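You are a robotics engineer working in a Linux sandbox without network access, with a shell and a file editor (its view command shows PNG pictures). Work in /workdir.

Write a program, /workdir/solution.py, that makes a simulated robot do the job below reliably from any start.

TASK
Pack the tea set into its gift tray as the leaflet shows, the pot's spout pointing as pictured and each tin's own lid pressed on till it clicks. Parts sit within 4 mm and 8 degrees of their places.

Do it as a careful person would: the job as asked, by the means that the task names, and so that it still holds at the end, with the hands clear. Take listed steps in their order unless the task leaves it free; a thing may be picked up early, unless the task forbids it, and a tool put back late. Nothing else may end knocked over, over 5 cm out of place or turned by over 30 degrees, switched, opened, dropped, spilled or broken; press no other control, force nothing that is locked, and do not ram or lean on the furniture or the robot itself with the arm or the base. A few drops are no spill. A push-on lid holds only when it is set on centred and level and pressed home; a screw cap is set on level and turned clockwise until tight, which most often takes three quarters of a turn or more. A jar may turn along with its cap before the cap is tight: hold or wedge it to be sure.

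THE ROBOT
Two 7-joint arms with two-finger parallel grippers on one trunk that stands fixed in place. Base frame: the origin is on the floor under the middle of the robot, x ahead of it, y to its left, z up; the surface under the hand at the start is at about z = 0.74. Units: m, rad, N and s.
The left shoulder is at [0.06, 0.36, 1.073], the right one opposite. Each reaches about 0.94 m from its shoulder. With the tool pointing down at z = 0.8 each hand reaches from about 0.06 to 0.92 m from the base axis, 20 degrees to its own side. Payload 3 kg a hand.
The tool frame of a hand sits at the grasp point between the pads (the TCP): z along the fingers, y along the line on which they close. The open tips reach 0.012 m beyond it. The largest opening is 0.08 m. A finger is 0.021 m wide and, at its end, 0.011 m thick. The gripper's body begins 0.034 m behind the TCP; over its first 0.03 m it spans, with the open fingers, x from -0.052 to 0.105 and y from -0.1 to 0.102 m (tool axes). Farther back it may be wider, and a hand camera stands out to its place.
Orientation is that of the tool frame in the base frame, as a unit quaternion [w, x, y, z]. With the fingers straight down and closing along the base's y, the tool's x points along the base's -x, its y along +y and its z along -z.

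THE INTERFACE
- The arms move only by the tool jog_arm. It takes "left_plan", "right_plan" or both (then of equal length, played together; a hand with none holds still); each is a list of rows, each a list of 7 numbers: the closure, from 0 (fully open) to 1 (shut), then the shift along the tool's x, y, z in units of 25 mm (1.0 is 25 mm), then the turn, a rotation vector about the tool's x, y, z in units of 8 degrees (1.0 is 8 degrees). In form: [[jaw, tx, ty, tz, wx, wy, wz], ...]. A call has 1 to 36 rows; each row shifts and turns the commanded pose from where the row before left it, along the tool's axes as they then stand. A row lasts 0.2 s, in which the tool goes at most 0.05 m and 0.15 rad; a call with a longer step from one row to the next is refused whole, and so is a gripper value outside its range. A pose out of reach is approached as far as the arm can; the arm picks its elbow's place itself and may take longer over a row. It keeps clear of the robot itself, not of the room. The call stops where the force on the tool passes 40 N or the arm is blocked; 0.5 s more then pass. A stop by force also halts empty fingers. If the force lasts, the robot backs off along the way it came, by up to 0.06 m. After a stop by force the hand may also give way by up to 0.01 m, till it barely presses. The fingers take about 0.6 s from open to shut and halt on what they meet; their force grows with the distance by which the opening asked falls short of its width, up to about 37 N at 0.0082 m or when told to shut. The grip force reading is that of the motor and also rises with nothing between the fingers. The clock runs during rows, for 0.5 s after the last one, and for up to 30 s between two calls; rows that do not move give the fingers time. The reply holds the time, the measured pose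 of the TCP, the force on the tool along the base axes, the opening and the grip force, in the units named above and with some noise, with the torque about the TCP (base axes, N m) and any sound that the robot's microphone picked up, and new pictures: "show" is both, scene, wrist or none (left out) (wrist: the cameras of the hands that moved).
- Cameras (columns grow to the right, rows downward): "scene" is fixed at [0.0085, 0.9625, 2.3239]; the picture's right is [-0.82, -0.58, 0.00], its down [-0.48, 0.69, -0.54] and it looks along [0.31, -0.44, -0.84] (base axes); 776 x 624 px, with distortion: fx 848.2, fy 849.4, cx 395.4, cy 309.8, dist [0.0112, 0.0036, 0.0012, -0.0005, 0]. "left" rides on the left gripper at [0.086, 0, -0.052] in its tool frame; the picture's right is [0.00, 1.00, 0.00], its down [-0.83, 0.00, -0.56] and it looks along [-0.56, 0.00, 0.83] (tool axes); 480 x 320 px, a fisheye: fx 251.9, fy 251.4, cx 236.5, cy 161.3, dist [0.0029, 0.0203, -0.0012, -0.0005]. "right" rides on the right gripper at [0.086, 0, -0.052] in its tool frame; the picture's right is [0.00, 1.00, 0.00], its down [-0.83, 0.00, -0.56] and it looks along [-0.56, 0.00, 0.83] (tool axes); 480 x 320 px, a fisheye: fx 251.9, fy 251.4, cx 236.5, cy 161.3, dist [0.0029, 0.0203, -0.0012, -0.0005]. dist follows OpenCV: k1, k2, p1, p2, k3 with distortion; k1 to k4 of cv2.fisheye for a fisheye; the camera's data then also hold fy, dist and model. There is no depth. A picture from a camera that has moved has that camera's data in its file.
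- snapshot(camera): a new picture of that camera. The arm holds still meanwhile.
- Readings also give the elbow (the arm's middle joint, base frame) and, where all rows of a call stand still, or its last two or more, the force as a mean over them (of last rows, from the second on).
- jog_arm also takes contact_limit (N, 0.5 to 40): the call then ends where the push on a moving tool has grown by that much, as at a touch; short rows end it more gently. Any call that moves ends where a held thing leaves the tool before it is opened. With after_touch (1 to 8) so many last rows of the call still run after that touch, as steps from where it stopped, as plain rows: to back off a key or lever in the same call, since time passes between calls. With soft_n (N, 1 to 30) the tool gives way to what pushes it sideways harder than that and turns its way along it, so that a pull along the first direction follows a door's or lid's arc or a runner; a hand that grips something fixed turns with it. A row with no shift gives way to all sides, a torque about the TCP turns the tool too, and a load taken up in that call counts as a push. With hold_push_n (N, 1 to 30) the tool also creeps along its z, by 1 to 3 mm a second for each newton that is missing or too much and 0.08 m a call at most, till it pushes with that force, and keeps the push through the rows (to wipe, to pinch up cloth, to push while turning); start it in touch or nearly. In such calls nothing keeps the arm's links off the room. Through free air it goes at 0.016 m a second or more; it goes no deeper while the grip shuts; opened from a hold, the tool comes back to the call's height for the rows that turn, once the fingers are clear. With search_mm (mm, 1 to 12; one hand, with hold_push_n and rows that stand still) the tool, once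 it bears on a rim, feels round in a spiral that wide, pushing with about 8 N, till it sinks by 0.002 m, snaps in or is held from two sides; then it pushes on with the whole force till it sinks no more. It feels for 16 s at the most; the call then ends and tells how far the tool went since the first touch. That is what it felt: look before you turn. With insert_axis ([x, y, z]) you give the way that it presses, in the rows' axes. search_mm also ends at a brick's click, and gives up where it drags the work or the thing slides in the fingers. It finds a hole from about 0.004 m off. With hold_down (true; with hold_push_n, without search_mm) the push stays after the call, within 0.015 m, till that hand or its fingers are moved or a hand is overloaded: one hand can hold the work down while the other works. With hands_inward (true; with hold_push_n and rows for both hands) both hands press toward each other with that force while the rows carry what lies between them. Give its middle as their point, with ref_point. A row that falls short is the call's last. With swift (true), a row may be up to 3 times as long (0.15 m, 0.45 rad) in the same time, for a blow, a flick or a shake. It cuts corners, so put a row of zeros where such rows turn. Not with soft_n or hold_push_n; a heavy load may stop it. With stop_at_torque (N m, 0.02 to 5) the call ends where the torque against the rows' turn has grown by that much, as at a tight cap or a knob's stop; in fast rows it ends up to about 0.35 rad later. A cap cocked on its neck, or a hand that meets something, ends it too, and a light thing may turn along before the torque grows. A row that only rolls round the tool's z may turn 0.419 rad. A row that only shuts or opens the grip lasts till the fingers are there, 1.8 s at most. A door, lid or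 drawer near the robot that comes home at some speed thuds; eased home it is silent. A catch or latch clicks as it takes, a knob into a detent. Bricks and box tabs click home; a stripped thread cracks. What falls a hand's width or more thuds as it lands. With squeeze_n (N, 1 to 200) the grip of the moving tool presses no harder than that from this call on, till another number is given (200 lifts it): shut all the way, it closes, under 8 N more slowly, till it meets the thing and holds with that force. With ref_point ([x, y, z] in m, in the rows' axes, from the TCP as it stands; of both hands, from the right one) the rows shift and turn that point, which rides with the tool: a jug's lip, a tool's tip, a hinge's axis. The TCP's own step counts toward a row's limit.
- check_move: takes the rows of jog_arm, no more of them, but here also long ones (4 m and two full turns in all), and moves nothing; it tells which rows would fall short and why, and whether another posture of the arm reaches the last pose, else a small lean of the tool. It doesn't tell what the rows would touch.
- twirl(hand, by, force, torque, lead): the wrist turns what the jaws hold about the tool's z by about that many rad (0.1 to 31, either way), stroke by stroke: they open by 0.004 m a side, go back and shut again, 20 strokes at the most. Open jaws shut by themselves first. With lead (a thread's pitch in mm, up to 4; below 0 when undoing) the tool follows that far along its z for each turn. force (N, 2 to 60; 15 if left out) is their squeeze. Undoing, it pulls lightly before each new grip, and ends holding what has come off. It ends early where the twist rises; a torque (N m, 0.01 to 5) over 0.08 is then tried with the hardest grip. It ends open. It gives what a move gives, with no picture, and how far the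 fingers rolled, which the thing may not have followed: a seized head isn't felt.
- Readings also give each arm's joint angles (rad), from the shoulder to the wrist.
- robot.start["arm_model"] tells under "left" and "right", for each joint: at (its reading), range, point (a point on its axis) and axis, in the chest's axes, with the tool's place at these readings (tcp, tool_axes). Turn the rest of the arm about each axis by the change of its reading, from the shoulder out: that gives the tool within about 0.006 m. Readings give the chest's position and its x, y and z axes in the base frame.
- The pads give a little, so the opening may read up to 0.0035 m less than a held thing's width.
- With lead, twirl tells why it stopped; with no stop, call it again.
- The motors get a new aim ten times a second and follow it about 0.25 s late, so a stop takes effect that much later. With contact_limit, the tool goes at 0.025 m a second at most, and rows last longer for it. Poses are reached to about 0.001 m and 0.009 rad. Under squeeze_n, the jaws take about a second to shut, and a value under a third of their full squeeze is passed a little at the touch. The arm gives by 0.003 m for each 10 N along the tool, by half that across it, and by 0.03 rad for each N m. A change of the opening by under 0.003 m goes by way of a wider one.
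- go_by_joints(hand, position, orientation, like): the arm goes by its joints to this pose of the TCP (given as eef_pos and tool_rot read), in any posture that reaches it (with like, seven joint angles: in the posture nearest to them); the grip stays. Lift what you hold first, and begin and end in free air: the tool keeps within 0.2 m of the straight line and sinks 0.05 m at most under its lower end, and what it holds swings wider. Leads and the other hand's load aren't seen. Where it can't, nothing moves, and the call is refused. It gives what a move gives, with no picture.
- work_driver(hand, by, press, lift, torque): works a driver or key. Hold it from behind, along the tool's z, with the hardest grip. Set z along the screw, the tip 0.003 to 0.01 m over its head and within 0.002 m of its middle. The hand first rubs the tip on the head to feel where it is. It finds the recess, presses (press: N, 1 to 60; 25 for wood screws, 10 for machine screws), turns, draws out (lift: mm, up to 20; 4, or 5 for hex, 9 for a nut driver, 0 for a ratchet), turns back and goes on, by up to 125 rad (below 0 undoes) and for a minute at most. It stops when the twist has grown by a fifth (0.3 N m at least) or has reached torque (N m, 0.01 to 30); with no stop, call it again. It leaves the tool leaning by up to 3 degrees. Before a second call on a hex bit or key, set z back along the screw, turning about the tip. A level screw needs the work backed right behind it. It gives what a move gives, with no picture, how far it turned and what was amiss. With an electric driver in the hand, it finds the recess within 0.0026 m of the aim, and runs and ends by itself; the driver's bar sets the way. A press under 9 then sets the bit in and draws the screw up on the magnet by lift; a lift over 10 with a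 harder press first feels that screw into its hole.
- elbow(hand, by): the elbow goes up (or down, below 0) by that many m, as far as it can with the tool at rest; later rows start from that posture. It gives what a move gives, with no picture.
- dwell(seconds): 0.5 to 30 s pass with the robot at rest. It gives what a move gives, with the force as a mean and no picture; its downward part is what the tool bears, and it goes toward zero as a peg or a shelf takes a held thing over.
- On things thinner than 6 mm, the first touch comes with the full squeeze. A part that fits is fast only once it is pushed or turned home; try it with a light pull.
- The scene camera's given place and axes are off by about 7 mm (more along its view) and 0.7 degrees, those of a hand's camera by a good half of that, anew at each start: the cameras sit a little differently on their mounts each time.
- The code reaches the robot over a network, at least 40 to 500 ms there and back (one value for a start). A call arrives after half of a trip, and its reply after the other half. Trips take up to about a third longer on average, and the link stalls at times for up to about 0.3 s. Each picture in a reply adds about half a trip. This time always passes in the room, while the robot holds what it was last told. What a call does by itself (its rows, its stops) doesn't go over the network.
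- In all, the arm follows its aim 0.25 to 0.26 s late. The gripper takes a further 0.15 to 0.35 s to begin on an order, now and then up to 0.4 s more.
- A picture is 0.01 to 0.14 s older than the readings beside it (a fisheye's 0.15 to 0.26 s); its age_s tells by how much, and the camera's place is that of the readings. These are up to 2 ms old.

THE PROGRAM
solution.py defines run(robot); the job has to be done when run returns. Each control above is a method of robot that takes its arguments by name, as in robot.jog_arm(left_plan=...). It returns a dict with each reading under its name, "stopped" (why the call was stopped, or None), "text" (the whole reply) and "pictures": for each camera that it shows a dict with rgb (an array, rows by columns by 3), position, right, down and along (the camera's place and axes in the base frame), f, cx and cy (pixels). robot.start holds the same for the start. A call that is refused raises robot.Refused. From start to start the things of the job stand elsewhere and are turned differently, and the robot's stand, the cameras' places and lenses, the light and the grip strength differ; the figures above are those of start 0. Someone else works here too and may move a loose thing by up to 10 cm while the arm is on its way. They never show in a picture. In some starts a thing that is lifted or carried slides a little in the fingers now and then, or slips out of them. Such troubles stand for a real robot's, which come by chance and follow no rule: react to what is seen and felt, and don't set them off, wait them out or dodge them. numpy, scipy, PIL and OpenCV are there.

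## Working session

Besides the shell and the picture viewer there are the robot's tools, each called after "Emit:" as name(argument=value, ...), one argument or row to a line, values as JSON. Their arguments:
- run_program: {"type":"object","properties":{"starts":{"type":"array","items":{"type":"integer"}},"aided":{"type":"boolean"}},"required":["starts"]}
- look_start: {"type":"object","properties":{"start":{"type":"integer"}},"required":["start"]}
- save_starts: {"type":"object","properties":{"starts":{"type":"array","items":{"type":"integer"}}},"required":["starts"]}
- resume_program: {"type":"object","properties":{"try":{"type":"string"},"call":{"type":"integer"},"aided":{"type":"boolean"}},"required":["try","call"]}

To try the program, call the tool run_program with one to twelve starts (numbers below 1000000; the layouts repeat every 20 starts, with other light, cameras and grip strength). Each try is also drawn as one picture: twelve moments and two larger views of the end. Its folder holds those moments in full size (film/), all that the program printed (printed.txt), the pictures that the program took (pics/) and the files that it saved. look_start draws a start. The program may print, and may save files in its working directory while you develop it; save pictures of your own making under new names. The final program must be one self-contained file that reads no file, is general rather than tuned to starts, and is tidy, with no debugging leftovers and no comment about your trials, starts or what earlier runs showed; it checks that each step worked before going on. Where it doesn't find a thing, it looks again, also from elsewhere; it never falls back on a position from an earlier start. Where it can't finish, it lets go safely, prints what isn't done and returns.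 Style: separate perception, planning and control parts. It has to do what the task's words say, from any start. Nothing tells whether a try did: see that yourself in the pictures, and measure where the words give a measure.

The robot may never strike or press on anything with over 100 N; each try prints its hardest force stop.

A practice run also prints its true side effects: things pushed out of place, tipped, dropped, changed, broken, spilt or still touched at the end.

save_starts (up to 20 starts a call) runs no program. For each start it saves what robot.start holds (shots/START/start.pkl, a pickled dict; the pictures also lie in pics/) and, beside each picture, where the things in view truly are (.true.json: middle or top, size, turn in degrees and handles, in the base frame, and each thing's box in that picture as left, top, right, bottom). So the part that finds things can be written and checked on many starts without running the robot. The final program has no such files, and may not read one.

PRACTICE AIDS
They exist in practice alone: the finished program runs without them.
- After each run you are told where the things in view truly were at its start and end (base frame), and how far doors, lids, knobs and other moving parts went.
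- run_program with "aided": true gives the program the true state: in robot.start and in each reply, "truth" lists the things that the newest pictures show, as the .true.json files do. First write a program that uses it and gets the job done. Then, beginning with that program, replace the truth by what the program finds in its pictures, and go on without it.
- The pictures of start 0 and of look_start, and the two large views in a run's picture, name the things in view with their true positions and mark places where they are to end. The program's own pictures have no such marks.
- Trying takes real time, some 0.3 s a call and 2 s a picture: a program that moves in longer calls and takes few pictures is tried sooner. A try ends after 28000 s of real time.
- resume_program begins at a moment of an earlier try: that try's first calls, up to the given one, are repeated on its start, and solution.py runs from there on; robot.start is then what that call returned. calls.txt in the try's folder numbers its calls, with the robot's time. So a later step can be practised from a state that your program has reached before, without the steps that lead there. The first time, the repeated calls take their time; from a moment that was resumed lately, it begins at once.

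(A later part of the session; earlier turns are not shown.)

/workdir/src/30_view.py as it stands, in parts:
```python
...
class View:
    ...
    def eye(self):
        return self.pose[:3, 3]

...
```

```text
Setback: the left hand fell short of its aim
Setback: the left hand fell short of its aim
Setback: the left hand fell short of its aim
Setback: the left hand fell short of its aim
Setback: the left hand fell short of its aim
Setback: the left hand fell short of its aim
Setback: the left hand fell short of its aim
Setback: the left hand fell short of its aim
Setback: the left hand fell short of its aim
Setback: the left hand fell short of its aim
Setback: the left hand fell short of its aim
Setback: the left hand fell short of its aim
Setback: the left hand fell short of its aim
Setback: the left hand fell short of its aim
Setback: the left hand fell short of its aim
Setback: the left hand fell short of its aim
Setback: the left hand fell short of its aim
Setback: the left hand fell short of its aim
Setback: the left hand fell short of its aim
Setback: the left hand fell short of its aim
Setback: the left hand fell short of its aim
Setback: the left hand fell short of its aim
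Setback: the left hand fell short of its aim
Setback: the left hand fell short of its aim
Setback: the left hand fell short of its aim
Setback: the left hand fell short of its aim
Setback: the left hand fell short of its aim
Setback: the left hand fell short of its aim
Setback: the left hand fell short of its aim
Setback: the left hand fell short of its aim
Setback: the left hand fell short of its aim
Setback: the left hand fell short of its aim
Setback: the left hand fell short of its aim
Setback: the left hand fell short of its aim
Not packed: cup 3 (blue), cup 4 (blue), cup 5 (white), cup 6 (green)
7403 end: cpu 301 s, 111 views

start 204: the program ran to its end; ended at 2053 s after 2583 calls; force stops 1, the hardest at 56 N; side effects: gs tin green lid is still touched; gs scoop is still touched; picture: runs/013_start204/film.png
truly, at the start (base frame, m): green tasting cup middle [0.599, 0.493, 0.769], turned -35.0 degrees; white tasting cup middle [0.424, 0.593, 0.769], turned -176.0 degrees; blue tasting cup middle [0.729, 0.425, 0.769], turned -175.0 degrees; blue tasting cup middle [0.512, 0.56, 0.769], turned 57.0 degrees; white tasting cup middle [0.519, 0.441, 0.769], turned 66.0 degrees; green tasting cup middle [0.685, 0.584, 0.769], turned 155.0 degrees; small clay pot middle [0.522, -0.144, 0.774], turned 0.0 degrees; small clay pot lid middle [0.759, 0.075, 0.764], turned -42.0 degrees; cream sharing jug middle [0.761, 0.526, 0.778], turned -145.0 degrees; small red tin middle [0.526, -0.225, 0.762], turned 92.0 degrees; small green tin middle [0.748, 0.005, 0.774], turned 101.0 degrees; small black tin middle [0.609, -0.082, 0.774], turned -104.0 degrees; bamboo leaf scoop middle [0.717, 0.213, 0.759], turned -99.0 degrees; clay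 tortoise middle [0.746, 0.341, 0.768], turned -69.0 degrees; red tin lid middle [0.687, -0.24, 0.747], turned -143.0 degrees; green tin lid middle [0.618, -0.239, 0.747], turned -88.0 degrees
truly, at the end (base frame, m): green tasting cup middle [0.599, 0.493, 0.769], turned -35.0 degrees; white tasting cup middle [0.424, 0.593, 0.769], turned -176.0 degrees; blue tasting cup middle [0.728, 0.425, 0.769], turned -175.0 degrees; blue tasting cup middle [0.512, 0.56, 0.769], turned 57.0 degrees; white tasting cup middle [0.518, 0.441, 0.769], turned 66.0 degrees; green tasting cup middle [0.685, 0.584, 0.769], turned 155.0 degrees; small clay pot middle [0.599, 0.322, 0.781], turned -91.0 degrees; small clay pot lid middle [0.597, 0.323, 0.808], turned -41.0 degrees; cream sharing jug middle [0.61, 0.227, 0.785], turned -90.0 degrees; small red tin middle [0.609, 0.162, 0.781], turned 88.0 degrees; small green tin middle [0.609, 0.112, 0.781], turned 92.0 degrees; small black tin middle [0.609, 0.06, 0.781], turned -91.0 degrees; bamboo leaf scoop middle [0.467, -0.075, 0.759], turned -55.0 degrees; clay tortoise middle [0.746, 0.341, 0.768], turned -69.0 degrees; red tin lid middle [0.609, 0.162, 0.802], turned -142.0 degrees; green tin lid middle [0.593, -0.056, 0.771], turned 143.0 degrees
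tback: no camera gets near the cup 4 (blue)
Setback: no camera gets near the cup 4 (blue)
Setback: no camera gets near the cup 4 (blue)
Setback: no camera gets near the cup 4 (blue)
Setback: no camera gets near the cup 4 (blue)
Setback: no camera gets near the cup 4 (blue)
Setback: no camera gets near the cup 4 (blue)
Setback: no camera gets near the cup 4 (blue)
Setback: no camera gets near the cup 4 (blue)
Setback: no camera gets near the cup 5 (white)
Setback: no camera gets near the cup 5 (white)
Setback: no camera gets near the cup 5 (white)
Setback: no camera gets near the cup 5 (white)
Setback: no camera gets near the cup 5 (white)
Setback: no camera gets near the cup 5 (white)
Setback: no camera gets near the cup 5 (white)
Setback: no camera gets near the cup 5 (white)
Setback: no camera gets near the cup 5 (white)
Setback: no camera gets near the cup 5 (white)
Setback: no camera gets near the cup 6 (green)
Setback: no camera gets near the cup 6 (green)
Setback: no camera gets near the cup 6 (green)
Setback: no camera gets near the cup 6 (green)
Setback: no camera gets near the cup 6 (green)
Setback: no camera gets near the cup 6 (green)
Setback: no camera gets near the cup 6 (green)
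Setback: no camera gets near the cup 6 (green)
Setback: no camera gets near the cup 6 (green)
Setback: no camera gets near the cup 6 (green)
Setback: the right hand fell short of its aim
Setback: the right hand fell short of its aim
Setback: the lid of the green tin does not go down into its place
Setback: the right hand has no way to [ 0.61 -0.07  0.78]

    old=getattr(cls,name); setattr(cls,name,lambda self,*a,**k:f(old,self,*a,**k))
                                                               ~^^^^^^^^^^^^^^^^^
  File "solution.py", line 2455, in _
    ok=old(self,path)
  File "solution.py", line 1803, in can_follow
    rows = self._rows(path, stride=1.0, swivel=1.0) + self._still(1)
           ~~~~~~~~~~^^^^^^^^^^^^^^^^^^^^^^^^^^^^^^
  File "solution.py", line 1779, in _rows
    spin = Rotation.from_matrix(rotation.T @ goal[:3, :3]).as_rotvec()
           ~~~~~~~~~~~~~~~~~~~~^^^^^^^^^^^^^^^^^^^^^^^^^^^
  File "scipy/spatial/transform/_rotation.pyx", line 1143, in scipy.spatial.transform._rotation.Rotation.from_matrix
ValueError: Non-positive determinant (left-handed or null coordinate frame) in rotation matrix 0: [[ 0.00078475 -0.0035825   0.00877061]
 [-0.0035825   0.01635467 -0.04003917]
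 [ 0.00877061 -0.04003917  0.09802306]].

3504 end: cpu 381 s, 113 views

start 205: the program ran to its end; ended at 3185 s after 3137 calls; force stops 0; side effects: none; picture: runs/013_start205/film.png
truly, at the start (base frame, m): green tasting cup middle [0.447, 0.533, 0.769], turned -90.0 degrees; white tasting cup middle [0.338, 0.609, 0.769], turned 87.0 degrees; blue tasting cup middle [0.487, 0.621, 0.769], turned -23.0 degrees; blue tasting cup middle [0.706, 0.578, 0.757], turned 98.0 degrees; white tasting cup middle [0.365, 0.533, 0.769], turned -90.0 degrees; green tasting cup middle [0.595, 0.494, 0.769], turned -18.0 degrees; small clay pot middle [0.326, -0.102, 0.774], turned 102.0 degrees; small clay pot lid middle [0.486, -0.152, 0.764], turned 144.0 degrees; cream sharing jug middle [0.612, 0.64, 0.778], turned 22.0 degrees; small red tin middle [0.632, 0.0, 0.774], turned 46.0 degrees; small green tin middle [0.596, -0.087, 0.774], turned 97.0 degrees; small black tin middle [0.644, 0.161, 0.774], turned -70.0 degrees; bamboo leaf scoop middle [0.647, 0.275, 0.759], turned -112.0 degrees; clay tortoise middle [0.66, 0.502, 0.768], turned -176.0 degrees; red tin lid middle [0.647, -0.147, 0.759], turned 111.0 degrees; green tin lid middle [0.431, -0.078, 0.759], turned 81.0 degrees
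truly, at the end (base frame, m): green tasting cup middle [0.447, 0.533, 0.769], turned -90.0 degrees; white tasting cup middle [0.338, 0.609, 0.769], turned 87.0 degrees; blue tasting cup middle [0.487, 0.621, 0.769], turned -23.0 degrees; blue tasting cup middle [0.706, 0.578, 0.757], turned 98.0 degrees; white tasting cup middle [0.365, 0.533, 0.769], turned -90.0 degrees; green tasting cup middle [0.595, 0.494, 0.769], turned -18.0 degrees; small clay pot middle [0.501, 0.369, 0.781], turned -92.0 degrees; small clay pot lid middle [0.502, 0.369, 0.808], turned 145.0 degrees; cream sharing jug middle [0.51, 0.276, 0.785], turned -89.0 degrees; small red tin middle [0.509, 0.214, 0.781], turned -89.0 degrees; small green tin middle [0.508, 0.161, 0.781], turned 92.0 degrees; small black tin middle [0.615, 0.072, 0.774], turned -67.0 degrees; bamboo leaf scoop middle [0.647, 0.275, 0.759], turned -112.0 degrees; clay tortoise middle [0.66, 0.502, 0.768], turned -176.0 degrees; red tin lid middle [0.647, -0.147, 0.759], turned 111.0 degrees; green tin lid middle [0.431, -0.078, 0.759], turned 81.0 degrees
ra gets near the cup 3 (blue)
Setback: no camera gets near the cup 3 (blue)
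Setback: no camera gets near the cup 3 (blue)
Setback: no camera gets near the cup 3 (blue)
Setback: no camera gets near the cup 4 (blue)
Setback: no camera gets near the cup 4 (blue)
Setback: no camera gets near the cup 4 (blue)
Setback: no camera gets near the cup 4 (blue)
Setback: no camera gets near the cup 4 (blue)
Setback: no camera gets near the cup 4 (blue)
Setback: no camera gets near the cup 4 (blue)
Setback: no camera gets near the cup 4 (blue)
Setback: no camera gets near the cup 4 (blue)
Setback: no camera gets near the cup 4 (blue)
Setback: no camera gets near the cup 5 (white)
Setback: no camera gets near the cup 5 (white)
Setback: no camera gets near the cup 5 (white)
Setback: no camera gets near the cup 5 (white)
Setback: no camera gets near the cup 5 (white)
Setback: no camera gets near the cup 5 (white)
Setback: no camera gets near the cup 5 (white)
Setback: no camera gets near the cup 5 (white)
Setback: no camera gets near the cup 5 (white)
Setback: no camera gets near the cup 5 (white)
Setback: no camera gets near the cup 6 (green)
Setback: no camera gets near the cup 6 (green)
Setback: no camera gets near the cup 6 (green)
Setback: no camera gets near the cup 6 (green)
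Setback: no camera gets near the cup 6 (green)
Setback: no camera gets near the cup 6 (green)
Setback: no camera gets near the cup 6 (green)
Setback: no camera gets near the cup 6 (green)
Setback: no camera gets near the cup 6 (green)
Setback: no camera gets near the cup 6 (green)
ish
    self.rig.park(hand)
    ~~~~~~~~~~~~~^^^^^^
  File "solution.py", line 1901, in park
    arm.follow(*self.route(arm.body.rest, move), settle=0)
    ~~~~~~~~~~^^^^^^^^^^^^^^^^^^^^^^^^^^^^^^^^^^^^^^^^^^^^
  File "solution.py", line 1814, in follow
    leg, here = self._rows(path, stride, here), path[-1]
                ~~~~~~~~~~^^^^^^^^^^^^^^^^^^^^
  File "solution.py", line 1779, in _rows
    spin = Rotation.from_matrix(rotation.T @ goal[:3, :3]).as_rotvec()
           ~~~~~~~~~~~~~~~~~~~~^^^^^^^^^^^^^^^^^^^^^^^^^^^
  File "scipy/spatial/transform/_rotation.pyx", line 1143, in scipy.spatial.transform._rotation.Rotation.from_matrix
ValueError: Non-positive determinant (left-handed or null coordinate frame) in rotation matrix 0: [[ 2.87651293e-07 -6.22350081e-07  4.07850481e-08]
 [-6.22350081e-07  1.57771513e-06 -7.99485450e-08]
 [ 4.07850481e-08 -7.99485450e-08  6.08014466e-09]].

4202 end: cpu 258 s, 112 views

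start 206: the program ran to its end; ended at 1824 s after 2446 calls; force stops 14, the hardest at 60 N; side effects: none; picture: runs/013_start206/film.png
truly, at the start (base frame, m): green tasting cup middle [0.422, 0.447, 0.769], turned -3.0 degrees; white tasting cup middle [0.518, 0.464, 0.769], turned 90.0 degrees; blue tasting cup middle [0.704, 0.576, 0.757], turned -117.0 degrees; blue tasting cup middle [0.324, 0.575, 0.769], turned -83.0 degrees; white tasting cup middle [0.326, 0.485, 0.769], turned 24.0 degrees; green tasting cup middle [0.609, 0.558, 0.769], turned -98.0 degrees; small clay pot middle [0.351, -0.082, 0.774], turned -152.0 degrees; small clay pot lid middle [0.637, 0.013, 0.764], turned -128.0 degrees; cream sharing jug middle [0.608, 0.329, 0.778], turned 124.0 degrees; small red tin middle [0.46, -0.086, 0.774], turned -135.0 degrees; small green tin middle [0.589, -0.056, 0.774], turned -82.0 degrees; small black tin middle [0.659, -0.116, 0.774], turned -9.0 degrees; bamboo leaf scoop middle [0.636, 0.156, 0.759], turned -95.0 degrees; clay tortoise middle [0.634, 0.441, 0.768], turned -32.0 degrees; red tin lid middle [0.46, -0.213, 0.755], turned -125.0 degrees; green tin lid middle [0.53, -0.14, 0.759], turned 90.0 degrees
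truly, at the end (base frame, m): green tasting cup middle [0.434, 0.391, 0.772], turned -8.0 degrees; white tasting cup middle [0.524, 0.438, 0.77], turned 131.0 degrees; blue tasting cup middle [0.704, 0.576, 0.757], turned -117.0 degrees; blue tasting cup middle [0.324, 0.575, 0.769], turned -83.0 degrees; white tasting cup middle [0.326, 0.485, 0.769], turned 23.0 degrees; green tasting cup middle [0.628, 0.541, 0.77], turned -80.0 degrees; small clay pot middle [0.497, 0.298, 0.785], turned -97.0 degrees; small clay pot lid middle [0.504, 0.306, 0.81], turned -137.0 degrees; cream sharing jug middle [0.509, 0.205, 0.785], turned -90.0 degrees; small red tin middle [0.509, 0.142, 0.781], turned -92.0 degrees; small green tin middle [0.508, 0.091, 0.781], turned -89.0 degrees; small black tin middle [0.508, 0.038, 0.781], turned -90.0 degrees; bamboo leaf scoop middle [0.439, 0.086, 0.772], turned -91.0 degrees; clay tortoise middle [0.634, 0.441, 0.768], turned -32.0 degrees; red tin lid middle [0.509, 0.142, 0.802], turned 89.0 degrees; green tin lid middle [0.508, 0.091, 0.802], turned 89.0 degrees
he cup 4 (blue)
Setback: no camera gets near the cup 4 (blue)
Setback: no camera gets near the cup 4 (blue)
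Setback: no camera gets near the cup 4 (blue)
Setback: no camera gets near the cup 4 (blue)
Setback: no camera gets near the cup 4 (blue)
Setback: no camera gets near the cup 5 (white)
Setback: no camera gets near the cup 5 (white)
Setback: no camera gets near the cup 5 (white)
Setback: no camera gets near the cup 5 (white)
Setback: no camera gets near the cup 5 (white)
Setback: no camera gets near the cup 5 (white)
Setback: no camera gets near the cup 5 (white)
Setback: no camera gets near the cup 5 (white)
Setback: no camera gets near the cup 5 (white)
Setback: no camera gets near the cup 5 (white)
Setback: no camera gets near the cup 6 (green)
Setback: no camera gets near the cup 6 (green)
Setback: no camera gets near the cup 6 (green)
Setback: no camera gets near the cup 6 (green)
Setback: no camera gets near the cup 6 (green)
Setback: no camera gets near the cup 6 (green)
Setback: no camera gets near the cup 6 (green)
Setback: no camera gets near the cup 6 (green)
Setback: no camera gets near the cup 6 (green)
Setback: no camera gets near the cup 6 (green)
Setback: stopped in row 18 (left hand): the force on the tool passed its limit at 40 N (the readings are from after the stop)
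Setback: stopped in row 13 (left hand): the force on the tool passed its limit at 54 N (the readings are from after the stop)
Not packed: pot, lid of the pot, tortoise, cup 1 (green), cup 2 (white), cup 3 (blue), cup 4 (blue), cup 5 (white), cup 6 (green)
~~~~~~~~^^^^^^^
  File "solution.py", line 2430, in <lambda>
    old=getattr(cls,name); setattr(cls,name,lambda self,*a,**k:f(old,self,*a,**k))
                                                               ~^^^^^^^^^^^^^^^^^
  File "solution.py", line 2495, in _
    t=self.tray; st=state(self); ok=old(self,views); LOG['events'].append(dict(kind='track',views=[v.id for v in views],state=st,tray=self.tray,ok=ok))
                                    ~~~^^^^^^^^^^^^
  File "solution.py", line 1189, in track_tray
    tray, share = fit_tray(views, self.tray, (10, 7, 5, 3, 2, 2), self.known(), firmness=100)
                  ~~~~~~~~^^^^^^^^^^^^^^^^^^^^^^^^^^^^^^^^^^^^^^^^^^^^^^^^^^^^^^^^^^^^^^^^^^^
  File "solution.py", line 673, in fit_tray
    rows, offsets, weights = map(np.concatenate, (rows, offsets, weights))
    ^^^^^^^^^^^^^^^^^^^^^^
ValueError: need at least one array to concatenate

2323 end: cpu 217 s, 104 views

start 207: the program ran to its end; ended at 1314 s after 2403 calls; force stops 0; side effects: none; picture: runs/013_start207/film.png
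truly, at the start (base frame, m): green tasting cup middle [0.447, 0.333, 0.769], turned -90.0 degrees; white tasting cup middle [0.336, 0.455, 0.769], turned 140.0 degrees; blue tasting cup middle [0.663, 0.45, 0.769], turned 169.0 degrees; blue tasting cup middle [0.607, 0.318, 0.769], turned -16.0 degrees; white tasting cup middle [0.323, 0.284, 0.769], turned 176.0 degrees; green tasting cup middle [0.483, 0.403, 0.769], turned -149.0 degrees; small clay pot middle [0.414, -0.319, 0.774], turned -53.0 degrees; small clay pot lid middle [0.644, -0.102, 0.764], turned -10.0 degrees; cream sharing jug middle [0.554, 0.406, 0.778], turned 88.0 degrees; small red tin middle [0.504, -0.244, 0.774], turned 79.0 degrees; small green tin middle [0.685, -0.299, 0.762], turned 82.0 degrees; small black tin middle [0.632, -0.386, 0.762], turned -45.0 degrees; bamboo leaf scoop middle [0.605, 0.095, 0.759], turned 101.0 degrees; clay tortoise middle [0.331, 0.369, 0.768], turned -30.0 degrees; red tin lid middle [0.609, -0.283, 0.759], turned -88.0 degrees; green tin lid middle [0.438, -0.197, 0.759], turned -90.0 degrees
truly, at the end (base frame, m): green tasting cup middle [0.447, 0.333, 0.769], turned -90.0 degrees; white tasting cup middle [0.336, 0.455, 0.769], turned 140.0 degrees; blue tasting cup middle [0.663, 0.45, 0.769], turned 169.0 degrees; blue tasting cup middle [0.607, 0.318, 0.769], turned -16.0 degrees; white tasting cup middle [0.323, 0.284, 0.769], turned 176.0 degrees; green tasting cup middle [0.483, 0.403, 0.769], turned -149.0 degrees; small clay pot middle [0.503, 0.172, 0.781], turned -89.0 degrees; small clay pot lid middle [0.503, 0.17, 0.808], turned -10.0 degrees; cream sharing jug middle [0.508, 0.078, 0.785], turned -86.0 degrees; small red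 tin middle [0.509, 0.013, 0.781], turned 88.0 degrees; small green tin middle [0.508, -0.04, 0.781], turned 92.0 degrees; small black tin middle [0.509, -0.089, 0.781], turned -87.0 degrees; bamboo leaf scoop middle [0.586, -0.194, 0.759], turned 90.0 degrees; clay tortoise middle [0.331, 0.369, 0.768], turned -30.0 degrees; red tin lid middle [0.509, 0.013, 0.802], turned -88.0 degrees; green tin lid middle [0.508, -0.04, 0.802], turned -88.0 degrees
k: row 1 steps farther than a row can; nothing moved
Setback: row 1 steps farther than a row can; nothing moved
Setback: row 1 steps farther than a row can; nothing moved
Setback: row 1 steps farther than a row can; nothing moved
Setback: row 1 steps farther than a row can; nothing moved
Setback: row 1 steps farther than a row can; nothing moved
Setback: row 1 steps farther than a row can; nothing moved
Setback: row 1 steps farther than a row can; nothing moved
Setback: row 1 steps farther than a row can; nothing moved
Setback: row 1 steps farther than a row can; nothing moved
Setback: row 1 steps farther than a row can; nothing moved
Setback: row 1 steps farther than a row can; nothing moved
Setback: row 1 steps farther than a row can; nothing moved
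Setback: row 1 steps farther than a row can; nothing moved
Setback: row 1 steps farther than a row can; nothing moved
Setback: row 1 steps farther than a row can; nothing moved
Setback: row 1 steps farther than a row can; nothing moved
Setback: row 1 steps farther than a row can; nothing moved
Setback: row 1 steps farther than a row can; nothing moved
Setback: row 1 steps farther than a row can; nothing moved
Setback: row 1 steps farther than a row can; nothing moved
Setback: row 1 steps farther than a row can; nothing moved
Setback: row 1 steps farther than a row can; nothing moved
Setback: row 1 steps farther than a row can; nothing moved
Setback: row 1 steps farther than a row can; nothing moved
Setback: row 1 steps farther than a row can; nothing moved
Setback: row 1 steps farther than a row can; nothing moved
Setback: row 1 steps farther than a row can; nothing moved
Setback: row 1 steps farther than a row can; nothing moved
Setback: row 1 steps farther than a row can; nothing moved
Setback: row 1 steps farther than a row can; nothing moved
Setback: row 1 steps farther than a row can; nothing moved
Setback: row 1 steps farther than a row can; nothing moved
Setback: row 1 steps farther than a row can; nothing moved
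Setback: row 1 steps farther than a row can; nothing moved
Setback: row 1 steps farther than a row can; nothing moved
Setback: row 1 steps farther than a row can; nothing moved
Setback: row 1 steps farther than a row can; nothing moved
Setback: row 1 steps farther than a row can; nothing moved
Setback: row 1 steps farther than a row can; nothing moved
Not packed: scoop, tortoise, cup 1 (green), cup 2 (white), cup 3 (blue), cup 4 (blue), cup 5 (white), cup 6 (green)
2726 end: cpu 221 s, 88 views

start 208: the program ran to its end; ended at 585 s after 325 calls; force stops 0; side effects: none; picture: runs/013_start208/film.png
truly, at the start (base frame, m): green tasting cup middle [0.601, 0.229, 0.769], turned 179.0 degrees; white tasting cup middle [0.515, 0.365, 0.769], turned -90.0 degrees; blue tasting cup middle [0.666, 0.337, 0.769], turned 29.0 degrees; blue tasting cup middle [0.58, 0.402, 0.769], turned 12.0 degrees; white tasting cup middle [0.5, 0.293, 0.769], turned 102.0 degrees; green tasting cup middle [0.76, 0.346, 0.769], turned 83.0 degrees; small clay pot middle [0.477, -0.361, 0.774], turned 120.0 degrees; small clay pot lid middle [0.676, -0.25, 0.764], turned 119.0 degrees; cream sharing jug middle [0.787, 0.265, 0.778], turned -168.0 degrees; small red tin middle [0.812, -0.364, 0.774], turned 60.0 degrees; small green tin middle [0.797, -0.25, 0.774], turned 150.0 degrees; small black tin middle [0.685, -0.319, 0.774], turned 170.0 degrees; bamboo leaf scoop middle [0.776, -0.008, 0.759], turned 86.0 degrees; clay tortoise middle [0.594, 0.299, 0.768], turned 141.0 degrees; red tin lid middle [0.704, -0.388, 0.759], turned 150.0 degrees; green tin lid middle [0.587, -0.434, 0.747], turned 33.0 degrees
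truly, at the end (base frame, m): green tasting cup middle [0.601, 0.229, 0.769], turned 179.0 degrees; white tasting cup middle [0.515, 0.365, 0.769], turned -90.0 degrees; blue tasting cup middle [0.666, 0.337, 0.769], turned 29.0 degrees; blue tasting cup middle [0.58, 0.402, 0.769], turned 12.0 degrees; white tasting cup middle [0.5, 0.293, 0.769], turned 102.0 degrees; green tasting cup middle [0.76, 0.346, 0.769], turned 84.0 degrees; small clay pot middle [0.65, 0.121, 0.781], turned -89.0 degrees; small clay pot lid middle [0.651, 0.121, 0.808], turned 119.0 degrees; cream sharing jug middle [0.659, 0.027, 0.785], turned -93.0 degrees; small black tin middle [0.659, -0.141, 0.781], turned 88.0 degrees; bamboo leaf scoop middle [0.554, -0.266, 0.759], turned 90.0 degrees; clay tortoise middle [0.594, 0.299, 0.768], turned 141.0 degrees; green tin lid middle [0.587, -0.434, 0.747], turned 33.0 degrees; black tin lid middle [0.766, -0.185, 0.759], turned -82.0 degrees; blue napkin middle [0.582, -0.617, 0.754]; red tea towel middle [0.791, -0.604, 0.756]
Setback: the right hand fell short of its aim
Setback: the right hand fell short of its aim
Setback: the fingers did not close on the lid of the green tin as they should
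ish
    self.rig.park(hand)
    ~~~~~~~~~~~~~^^^^^^
  File "solution.py", line 1901, in park
    arm.follow(*self.route(arm.body.rest, move), settle=0)
    ~~~~~~~~~~^^^^^^^^^^^^^^^^^^^^^^^^^^^^^^^^^^^^^^^^^^^^
  File "solution.py", line 1814, in follow
    leg, here = self._rows(path, stride, here), path[-1]
                ~~~~~~~~~~^^^^^^^^^^^^^^^^^^^^
  File "solution.py", line 1779, in _rows
    spin = Rotation.from_matrix(rotation.T @ goal[:3, :3]).as_rotvec()
           ~~~~~~~~~~~~~~~~~~~~^^^^^^^^^^^^^^^^^^^^^^^^^^^
  File "scipy/spatial/transform/_rotation.pyx", line 1143, in scipy.spatial.transform._rotation.Rotation.from_matrix
ValueError: Non-positive determinant (left-handed or null coordinate frame) in rotation matrix 0: [[ 3.12704694e-21  1.95278431e-21 -1.76811747e-20]
 [ 1.95278431e-21  1.21947851e-21 -1.10415741e-20]
 [-1.76811747e-20 -1.10415741e-20  9.99741748e-20]].

 720 end: cpu 46 s, 75 views

start 210: the program ran to its end; ended at 1089 s after 837 calls; force stops 2, the hardest at 40 N; side effects: none; picture: runs/013_start210/film.png
truly, at the start (base frame, m): green tasting cup middle [0.566, 0.48, 0.769], turned 3.0 degrees; white tasting cup middle [0.489, 0.557, 0.769], turned 147.0 degrees; blue tasting cup middle [0.644, 0.47, 0.769], turned 2.0 degrees; blue tasting cup middle [0.717, 0.589, 0.769], turned 169.0 degrees; white tasting cup middle [0.48, 0.451, 0.769], turned -137.0 degrees; green tasting cup middle [0.628, 0.603, 0.769], turned -67.0 degrees; small clay pot middle [0.496, -0.055, 0.774], turned -2.0 degrees; small clay pot lid middle [0.62, -0.176, 0.764], turned -44.0 degrees; cream sharing jug middle [0.73, 0.5, 0.778], turned -104.0 degrees; small red tin middle [0.788, -0.204, 0.767], turned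 58.0 degrees; small green tin middle [0.758, 0.015, 0.774], turned 88.0 degrees; small black tin middle [0.545, -0.246, 0.759], turned 0.0 degrees; bamboo leaf scoop middle [0.71, 0.205, 0.759], turned -90.0 degrees; clay tortoise middle [0.749, 0.342, 0.768], turned 100.0 degrees; red tin lid middle [0.685, -0.213, 0.755], turned 43.0 degrees; green tin lid middle [0.703, -0.067, 0.759], turned -74.0 degrees
truly, at the end (base frame, m): green tasting cup middle [0.566, 0.48, 0.769], turned 3.0 degrees; white tasting cup middle [0.489, 0.557, 0.769], turned 147.0 degrees; blue tasting cup middle [0.644, 0.47, 0.769], turned 2.0 degrees; blue tasting cup middle [0.717, 0.589, 0.769], turned 169.0 degrees; white tasting cup middle [0.48, 0.451, 0.769], turned -137.0 degrees; green tasting cup middle [0.628, 0.603, 0.769], turned -67.0 degrees; small clay pot middle [0.6, 0.313, 0.784], turned -93.0 degrees; small clay pot lid middle [0.557, 0.287, 0.783], turned -56.0 degrees; cream sharing jug middle [0.606, 0.221, 0.785], turned -89.0 degrees; small red tin middle [0.604, 0.159, 0.781], turned 89.0 degrees; small green tin middle [0.605, 0.106, 0.781], turned 93.0 degrees; small black tin middle [0.455, -0.164, 0.774], turned 130.0 degrees; bamboo leaf scoop middle [0.541, -0.067, 0.759], turned -90.0 degrees; clay tortoise middle [0.749, 0.342, 0.768], turned 100.0 degrees; red tin lid middle [0.685, -0.213, 0.755], turned 43.0 degrees; green tin lid middle [0.605, 0.106, 0.802], turned -74.0 degrees
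1 steps farther than a row can; nothing moved
Setback: row 4 steps farther than a row can; nothing moved
Setback: stopped in row 21 (right hand): the force on the tool passed its limit at 40 N (the readings are from after the stop)
Setback: the right hand has no way to [ 0.69 -0.22  0.79]
Setback: the right hand has no way to [ 0.69 -0.22  0.79]
Setback: the right hand has no way to [ 0.69 -0.22  0.79]
Setback: the right hand has no way to [ 0.69 -0.21  0.79]
Setback: the right hand has no way to [ 0.69 -0.22  0.79]
Setback: the right hand has no way to [ 0.69 -0.22  0.79]
Setback: the right hand has no way to [ 0.69 -0.22  0.79]
Setback: the left hand fell short of its aim
Setback: row 1 steps farther than a row can; nothing moved
Setback: row 1 steps farther than a row can; nothing moved
Setback: row 1 steps farther than a row can; nothing moved
Setback: row 1 steps farther than a row can; nothing moved
Setback: row 1 steps farther than a row can; nothing moved
Setback: row 1 steps farther than a row can; nothing moved
Setback: row 1 steps farther than a row can; nothing moved
Setback: row 1 steps farther than a row can; nothing moved
Setback: row 1 steps farther than a row can; nothing moved
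Setback: row 21 steps farther than a row can; nothing moved
Setback: stopped in row 3 (left hand): the force on the tool passed its limit at 40 N (the readings are from after the stop)
Not packed: black tin, lid of the red tin, lid of the black tin, scoop, tortoise, cup 1 (green), cup 2 (white), cup 3 (blue), cup 4 (blue), cup 5 (white), cup 6 (green)
~~~~~~~~^^^^^^^
  File "solution.py", line 2430, in <lambda>
    old=getattr(cls,name); setattr(cls,name,lambda self,*a,**k:f(old,self,*a,**k))
                                                               ~^^^^^^^^^^^^^^^^^
  File "solution.py", line 2495, in _
    t=self.tray; st=state(self); ok=old(self,views); LOG['events'].append(dict(kind='track',views=[v.id for v in views],state=st,tray=self.tray,ok=ok))
                                    ~~~^^^^^^^^^^^^
  File "solution.py", line 1189, in track_tray
    tray, share = fit_tray(views, self.tray, (10, 7, 5, 3, 2, 2), self.known(), firmness=100)
                  ~~~~~~~~^^^^^^^^^^^^^^^^^^^^^^^^^^^^^^^^^^^^^^^^^^^^^^^^^^^^^^^^^^^^^^^^^^^
  File "solution.py", line 673, in fit_tray
    rows, offsets, weights = map(np.concatenate, (rows, offsets, weights))
    ^^^^^^^^^^^^^^^^^^^^^^
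ValueError: need at least one array to concatenate

1378 end: cpu 103 s, 106 views

start 211: the program ran to its end; ended at 1537 s after 2038 calls; force stops 0; side effects: none; picture: runs/013_start211/film.png
truly, at the start (base frame, m): green tasting cup middle [0.544, 0.446, 0.769], turned -101.0 degrees; white tasting cup middle [0.397, 0.407, 0.769], turned 8.0 degrees; blue tasting cup middle [0.385, 0.54, 0.769], turned 131.0 degrees; blue tasting cup middle [0.317, 0.448, 0.769], turned -148.0 degrees; white tasting cup middle [0.291, 0.552, 0.769], turned 129.0 degrees; green tasting cup middle [0.462, 0.543, 0.769], turned 4.0 degrees; small clay pot middle [0.315, -0.135, 0.774], turned -65.0 degrees; small clay pot lid middle [0.56, 0.076, 0.764], turned 176.0 degrees; cream sharing jug middle [0.55, 0.544, 0.778], turned 6.0 degrees; small red tin middle [0.553, -0.051, 0.774], turned -55.0 degrees; small green tin middle [0.583, -0.131, 0.774], turned -5.0 degrees; small black tin middle [0.452, -0.087, 0.774], turned 60.0 degrees; bamboo leaf scoop middle [0.59, 0.218, 0.759], turned -83.0 degrees; clay tortoise middle [0.634, 0.463, 0.762], turned 127.0 degrees; red tin lid middle [0.628, -0.195, 0.754], turned 110.0 degrees; green tin lid middle [0.359, -0.263, 0.755], turned 4.0 degrees
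truly, at the end (base frame, m): green tasting cup middle [0.544, 0.446, 0.769], turned -101.0 degrees; white tasting cup middle [0.397, 0.407, 0.769], turned 8.0 degrees; blue tasting cup middle [0.385, 0.54, 0.769], turned 131.0 degrees; blue tasting cup middle [0.317, 0.448, 0.769], turned -148.0 degrees; white tasting cup middle [0.291, 0.552, 0.769], turned 129.0 degrees; green tasting cup middle [0.462, 0.543, 0.769], turned 4.0 degrees; small clay pot middle [0.451, 0.272, 0.781], turned -89.0 degrees; small clay pot lid middle [0.45, 0.272, 0.808], turned 176.0 degrees; cream sharing jug middle [0.459, 0.175, 0.785], turned -90.0 degrees; small red tin middle [0.46, 0.112, 0.781], turned -90.0 degrees; small green tin middle [0.459, 0.061, 0.781], turned -89.0 degrees; small black tin middle [0.458, 0.009, 0.781], turned 91.0 degrees; bamboo leaf scoop middle [0.535, -0.104, 0.759], turned -50.0 degrees; clay tortoise middle [0.634, 0.463, 0.762], turned 127.0 degrees; red tin lid middle [0.46, 0.112, 0.802], turned 37.0 degrees; green tin lid middle [0.459, 0.061, 0.802], turned -20.0 degrees
nothing moved
Setback: row 10 steps farther than a row can; nothing moved
Setback: row 10 steps farther than a row can; nothing moved
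Setback: row 10 steps farther than a row can; nothing moved
Setback: row 10 steps farther than a row can; nothing moved
Setback: row 10 steps farther than a row can; nothing moved
Setback: row 10 steps farther than a row can; nothing moved
Setback: row 10 steps farther than a row can; nothing moved
Setback: row 10 steps farther than a row can; nothing moved
Setback: row 10 steps farther than a row can; nothing moved
Setback: row 10 steps farther than a row can; nothing moved
Setback: row 10 steps farther than a row can; nothing moved
Setback: row 10 steps farther than a row can; nothing moved
Setback: row 10 steps farther than a row can; nothing moved
Setback: row 10 steps farther than a row can; nothing moved
Setback: row 10 steps farther than a row can; nothing moved
Setback: row 10 steps farther than a row can; nothing moved
Setback: row 10 steps farther than a row can; nothing moved
Setback: row 10 steps farther than a row can; nothing moved
Setback: row 10 steps farther than a row can; nothing moved
Setback: row 10 steps farther than a row can; nothing moved
Setback: row 10 steps farther than a row can; nothing moved
Setback: row 10 steps farther than a row can; nothing moved
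Setback: row 10 steps farther than a row can; nothing moved
Setback: row 10 steps farther than a row can; nothing moved
Setback: row 10 steps farther than a row can; nothing moved
Setback: row 10 steps farther than a row can; nothing moved
Setback: row 10 steps farther than a row can; nothing moved
Setback: row 10 steps farther than a row can; nothing moved
Setback: row 10 steps farther than a row can; nothing moved
Setback: row 10 steps farther than a row can; nothing moved
Setback: row 10 steps farther than a row can; nothing moved
Setback: row 10 steps farther than a row can; nothing moved
Setback: row 10 steps farther than a row can; nothing moved
Setback: row 10 steps farther than a row can; nothing moved
Setback: row 10 steps farther than a row can; nothing moved
Setback: row 10 steps farther than a row can; nothing moved
Setback: row 10 steps farther than a row can; nothing moved
Setback: row 10 steps farther than a row can; nothing moved
Setback: row 10 steps farther than a row can; nothing moved
Not packed: scoop, tortoise, cup 1 (green), cup 2 (white), cup 3 (blue), cup 4 (blue), cup 5 (white), cup 6 (green)
2301 end: cpu 293 s, 91 views

start 214: the program ran to its end; ended at 650 s after 399 calls; force stops 0; side effects: none; picture: runs/013_start214/film.png
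truly, at the start (base frame, m): green tasting cup middle [0.408, 0.406, 0.769], turned -175.0 degrees; white tasting cup middle [0.763, 0.386, 0.758], turned 151.0 degrees; blue tasting cup middle [0.593, 0.367, 0.769], turned 171.0 degrees; blue tasting cup middle [0.501, 0.347, 0.769], turned 82.0 degrees; white tasting cup middle [0.409, 0.298, 0.769], turned 35.0 degrees; green tasting cup middle [0.674, 0.348, 0.769], turned 22.0 degrees; small clay pot middle [0.415, -0.235, 0.774], turned -65.0 degrees; small clay pot lid middle [0.468, -0.369, 0.757], turned 146.0 degrees; cream sharing jug middle [0.738, 0.436, 0.766], turned -89.0 degrees; small red tin middle [0.573, -0.262, 0.774], turned -94.0 degrees; small green tin middle [0.685, -0.264, 0.774], turned -111.0 degrees; small black tin middle [0.396, -0.334, 0.774], turned 132.0 degrees; bamboo leaf scoop middle [0.66, 0.055, 0.759], turned -90.0 degrees; clay tortoise middle [0.699, 0.194, 0.768], turned -74.0 degrees; red tin lid middle [0.574, -0.197, 0.759], turned -105.0 degrees; green tin lid middle [0.599, -0.364, 0.755], turned 141.0 degrees
truly, at the end (base frame, m): green tasting cup middle [0.408, 0.406, 0.769], turned -175.0 degrees; white tasting cup middle [0.763, 0.386, 0.758], turned 151.0 degrees; blue tasting cup middle [0.593, 0.367, 0.769], turned 171.0 degrees; blue tasting cup middle [0.501, 0.347, 0.769], turned 82.0 degrees; white tasting cup middle [0.409, 0.298, 0.769], turned 35.0 degrees; green tasting cup middle [0.674, 0.348, 0.769], turned 22.0 degrees; small clay pot middle [0.552, 0.17, 0.781], turned -90.0 degrees; small clay pot lid middle [0.551, 0.17, 0.808], turned 100.0 degrees; cream sharing jug middle [0.56, 0.076, 0.785], turned -89.0 degrees; small red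 tin middle [0.558, 0.012, 0.781], turned -92.0 degrees; small green tin middle [0.559, -0.039, 0.781], turned -88.0 degrees; small black tin middle [0.559, -0.09, 0.781], turned 87.0 degrees; bamboo leaf scoop middle [0.474, -0.215, 0.759], turned -90.0 degrees; clay tortoise middle [0.699, 0.194, 0.768], turned -74.0 degrees; red tin lid middle [0.558, 0.012, 0.802], turned -104.0 degrees; green tin lid middle [0.641, -0.194, 0.759], turned -74.0 degrees
Setback: the right hand fell short of its aim
Setback: the right hand fell short of its aim
Setback: the right hand fell short of its aim
Setback: the right hand fell short of its aim
Setback: the right hand fell short of its aim
Setback: the right hand fell short of its aim
Not packed: lid of the green tin, lid of the black tin, scoop, tortoise, cup 1 (green), cup 2 (white), cup 3 (blue), cup 4 (blue), cup 5 (white), cup 6 (green)

                                                                                                                                                         ~~~^^^^^^^^^^^
  File "solution.py", line 2169, in attempt
    action(*arguments)
    ~~~~~~^^^^^^^^^^^^
  File "solution.py", line 2084, in look_around
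    scene.review(part, views, thorough=False)
    ~~~~~~~~~~~~^^^^^^^^^^^^^^^^^^^^^^^^^^^^^
  File "solution.py", line 2430, in <lambda>
    old=getattr(cls,name); setattr(cls,name,lambda self,*a,**k:f(old,self,*a,**k))
                                                               ~^^^^^^^^^^^^^^^^^
  File "solution.py", line 2476, in f
    say('  ',kind,short(part),'v%d %.2f moved'%(vs[0].id,res.score),d,'tilt %.0f'%tilt_of(res.pose) if res.pose is not None else '',vs_truth(part,res.pose,vs[0]))
                                                ~~^^^
IndexError: list index out of range

 807 end: cpu 58 s, 82 views

start 216: the program ran to its end; ended at 1067 s after 799 calls; force stops 3, the hardest at 49 N; side effects: none; picture: runs/013_start216/film.png
truly, at the start (base frame, m): green tasting cup middle [0.576, 0.271, 0.769], turned 12.0 degrees; white tasting cup middle [0.389, 0.456, 0.769], turned 149.0 degrees; blue tasting cup middle [0.283, 0.347, 0.769], turned 123.0 degrees; blue tasting cup middle [0.645, 0.409, 0.757], turned 61.0 degrees; white tasting cup middle [0.412, 0.346, 0.769], turned -34.0 degrees; green tasting cup middle [0.464, 0.443, 0.769], turned -1.0 degrees; small clay pot middle [0.516, -0.374, 0.767], turned 11.0 degrees; small clay pot lid middle [0.587, -0.082, 0.764], turned -71.0 degrees; cream sharing jug middle [0.612, 0.189, 0.778], turned 179.0 degrees; small red tin middle [0.369, -0.266, 0.774], turned 143.0 degrees; small green tin middle [0.669, -0.336, 0.759], turned -99.0 degrees; small black tin middle [0.345, -0.187, 0.774], turned 66.0 degrees; bamboo leaf scoop middle [0.564, 0.025, 0.759], turned 95.0 degrees; clay tortoise middle [0.545, 0.139, 0.768], turned 153.0 degrees; red tin lid middle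 [0.591, -0.144, 0.759], turned -74.0 degrees; green tin lid middle [0.268, -0.189, 0.759], turned 173.0 degrees
truly, at the end (base frame, m): green tasting cup middle [0.576, 0.271, 0.769], turned 12.0 degrees; blue tasting cup middle [0.645, 0.409, 0.757], turned 61.0 degrees; green tasting cup middle [0.464, 0.443, 0.769], turned -1.0 degrees; small clay pot middle [0.449, 0.171, 0.781], turned -88.0 degrees; cream sharing jug middle [0.458, 0.077, 0.785], turned -91.0 degrees; small red tin middle [0.455, 0.016, 0.787], turned 121.0 degrees; small green tin middle [0.65, -0.353, 0.759], turned -4.0 degrees; bamboo leaf scoop middle [0.543, -0.256, 0.759], turned 110.0 degrees; clay tortoise middle [0.545, 0.139, 0.768], turned 153.0 degrees; red tin lid middle [0.582, 0.061, 0.759], turned -12.0 degrees; green tin lid middle [0.268, -0.189, 0.759], turned 173.0 degrees; black tin lid middle [0.404, -0.369, 0.754], turned -138.0 degrees; blue napkin middle [0.382, -0.567, 0.754]
Setback: the lid of the pot may no longer be where it was
Setback: things have been moved
Setback: the fingers did not close on the green tin as they should
Setback: things have been moved
Setback: stopped in row 3 (right hand): the force on the tool passed its limit at 49 N (the readings are from after the stop)
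Setback: stopped in row 17 (right hand): the force on the tool passed its limit at 40 N (the readings are from after the stop)
Setback: stopped in row 14 (right hand): the force on the tool passed its limit at 40 N (the readings are from after the stop)
Setback: the right hand fell short of its aim
Setback: the left hand fell short of its aim
Setback: the left hand fell short of its aim
Setback: the left hand fell short of its aim
Setback: the left hand fell short of its aim
Not packed: green tin, lid of the red tin, lid of the green tin, lid of the black tin, scoop, tortoise, cup 1 (green), cup 2 (white), cup 3 (blue), cup 4 (blue), cup 5 (white), cup 6 (green)

                                                                                                                                                         ~~~^^^^^^^^^^^
  File "solution.py", line 2169, in attempt
    action(*arguments)
    ~~~~~~^^^^^^^^^^^^
  File "solution.py", line 2084, in look_around
    scene.review(part, views, thorough=False)
    ~~~~~~~~~~~~^^^^^^^^^^^^^^^^^^^^^^^^^^^^^
  File "solution.py", line 2430, in <lambda>
    old=getattr(cls,name); setattr(cls,name,lambda self,*a,**k:f(old,self,*a,**k))
                                                               ~^^^^^^^^^^^^^^^^^
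  File "solution.py", line 2476, in f
    say('  ',kind,short(part),'v%d %.2f moved'%(vs[0].id,res.score),d,'tilt %.0f'%tilt_of(res.pose) if res.pose is not None else '',vs_truth(part,res.pose,vs[0]))
                                                ~~^^^
IndexError: list index out of range

1308 end: cpu 75 s, 108 views
```

```bash
cd /workdir; cat src/30_view.py | sed -n 1,90p; python - <<'EOF'
import numpy as np
from scipy.spatial.transform import Rotation as R
b=np.eye(3)
for k in range(60):
    P=R.random().as_matrix(); V=P@R.from_rotvec(np.random.randn(3)*1e-3).as_matrix()
    b=b@(P@b).T@V
    if k%8==0 or k>48: print(k,abs(b@b.T-np.eye(3)).max())
EOF
```

```text
# ======================================================================================
# Perception: cameras
# ======================================================================================

OPENING = 0.08
PALM_BOXES = MM * np.array([  # lowest and highest corner in the tool frame
    [(-35, -102, -46), (35, 102, -34)],
    [(-53, -102, -120), (53, 102, -46)],
    [(-53, -53, -260), (53, 53, -120)],
    [(68, -20, -85), (96, 20, -44)],
    [(96, -20, -95), (115, 20, -56)]])
FINGER_BOXES = MM * np.array([  # the same, with y counted from the face of the pad
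    [(-10.5, 0, -7), (10.5, 11.5, 12)],
    [(-10.5, 3, -20), (10.5, 20, -7)],
    [(-10.5, 5, -34), (10.5, 27, -20)]])


def finger_boxes(width):
    boxes = FINGER_BOXES + [0, width / 2, 0]
    return np.concatenate([boxes, np.sort(boxes * [1, -1, 1], axis=1)])


def corners_of(boxes):
    picks = np.array(list(itertools.product((0, 1), repeat=3)))
    return boxes[:, picks, np.arange(3)]


def given_pose(picture):
    axes = np.array([picture["right"], picture["down"], picture["along"]], float).T
    return pose_of(Rotation.from_matrix(axes).as_matrix(), picture["position"])


def sample(image, pixels):
    """Bilinear samples of an image at an array of (column, row) places."""
    pixels = np.asarray(pixels, np.float32)
    flat = pixels.reshape(-1, 2)
    rows = np.resize(flat, (len(flat) // 1000 + 1, 1000, 2) if len(flat) > 1000 else (1, max(len(flat), 1), 2))
    values = cv2.remap(image, rows, None, cv2.INTER_LINEAR, borderMode=cv2.BORDER_REPLICATE)
    return values.reshape(-1, *image.shape[2:])[:len(flat)].reshape(*pixels.shape[:-1], *image.shape[2:])


@dataclass
class Camera:
    """A hand camera: its nominal mount, the mount's measured error and the colour it gives the grey board."""
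    mount: np.ndarray
    error: np.ndarray = field(default_factory=lambda: np.eye(4))
    grey: np.ndarray = field(default_factory=lambda: np.full(3, 115.0))


class View:
    """One picture of a hand camera."""

    def __init__(self, picture, camera, width):
        self.camera = camera
        self.rgb = np.asarray(picture["rgb"])[..., :3]
        self.given = given_pose(picture)
        self.tool = self.given @ inverse(camera.mount)
        self.focal = np.array([picture["f"], picture["fy"]], float)
        self.middle = np.array([picture["cx"], picture["cy"]], float)
        self.distortion = np.r_[np.asarray(picture["dist"], float)[3::-1], 1]
        self.smooth = cv2.GaussianBlur(self.rgb.astype(np.float32), (0, 0), 0.7)
        self.width = width
        self.update_mask()

    @property
    def pose(self):
        return self.given @ self.camera.error

    @property
    def eye(self):
        return self.pose[:3, 3]

    @cached_property
    def balanced(self):
        return self.smooth / self.camera.grey.astype(np.float32)

    @cached_property
    def wine(self):
        """How wine-red each pixel is, in light or in shade."""
        return np.log(self.smooth + 5) @ np.float32([1, -2, 1])

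    @cached_property
    def shares(self):
        return material_shares(self.balanced)

    def share(self, materials, pixels):
        """How likely (0 to 1) the pixels in each row show that row's material."""
        result = np.zeros(pixels.shape[:-1], np.float32)
        for material in np.unique(materials):
0 5.551115123125783e-16
8 1.7641443861293737e-13
16 4.5090486899823645e-11
24 1.1543200506558549e-08
32 2.9550537478106875e-06
40 0.0007561315671754665
48 0.1717373264582629
49 0.30634276376254865
50 0.5356277076311595
51 1.4684384523407488
52 5.539691943443302
53 45.3588630004562
54 2331.8409837498134
55 5907599.024631092
56 37884626797183.62
57 1.557997917389842e+27
58 2.634963427452331e+54
59 7.536852734493365e+108
```

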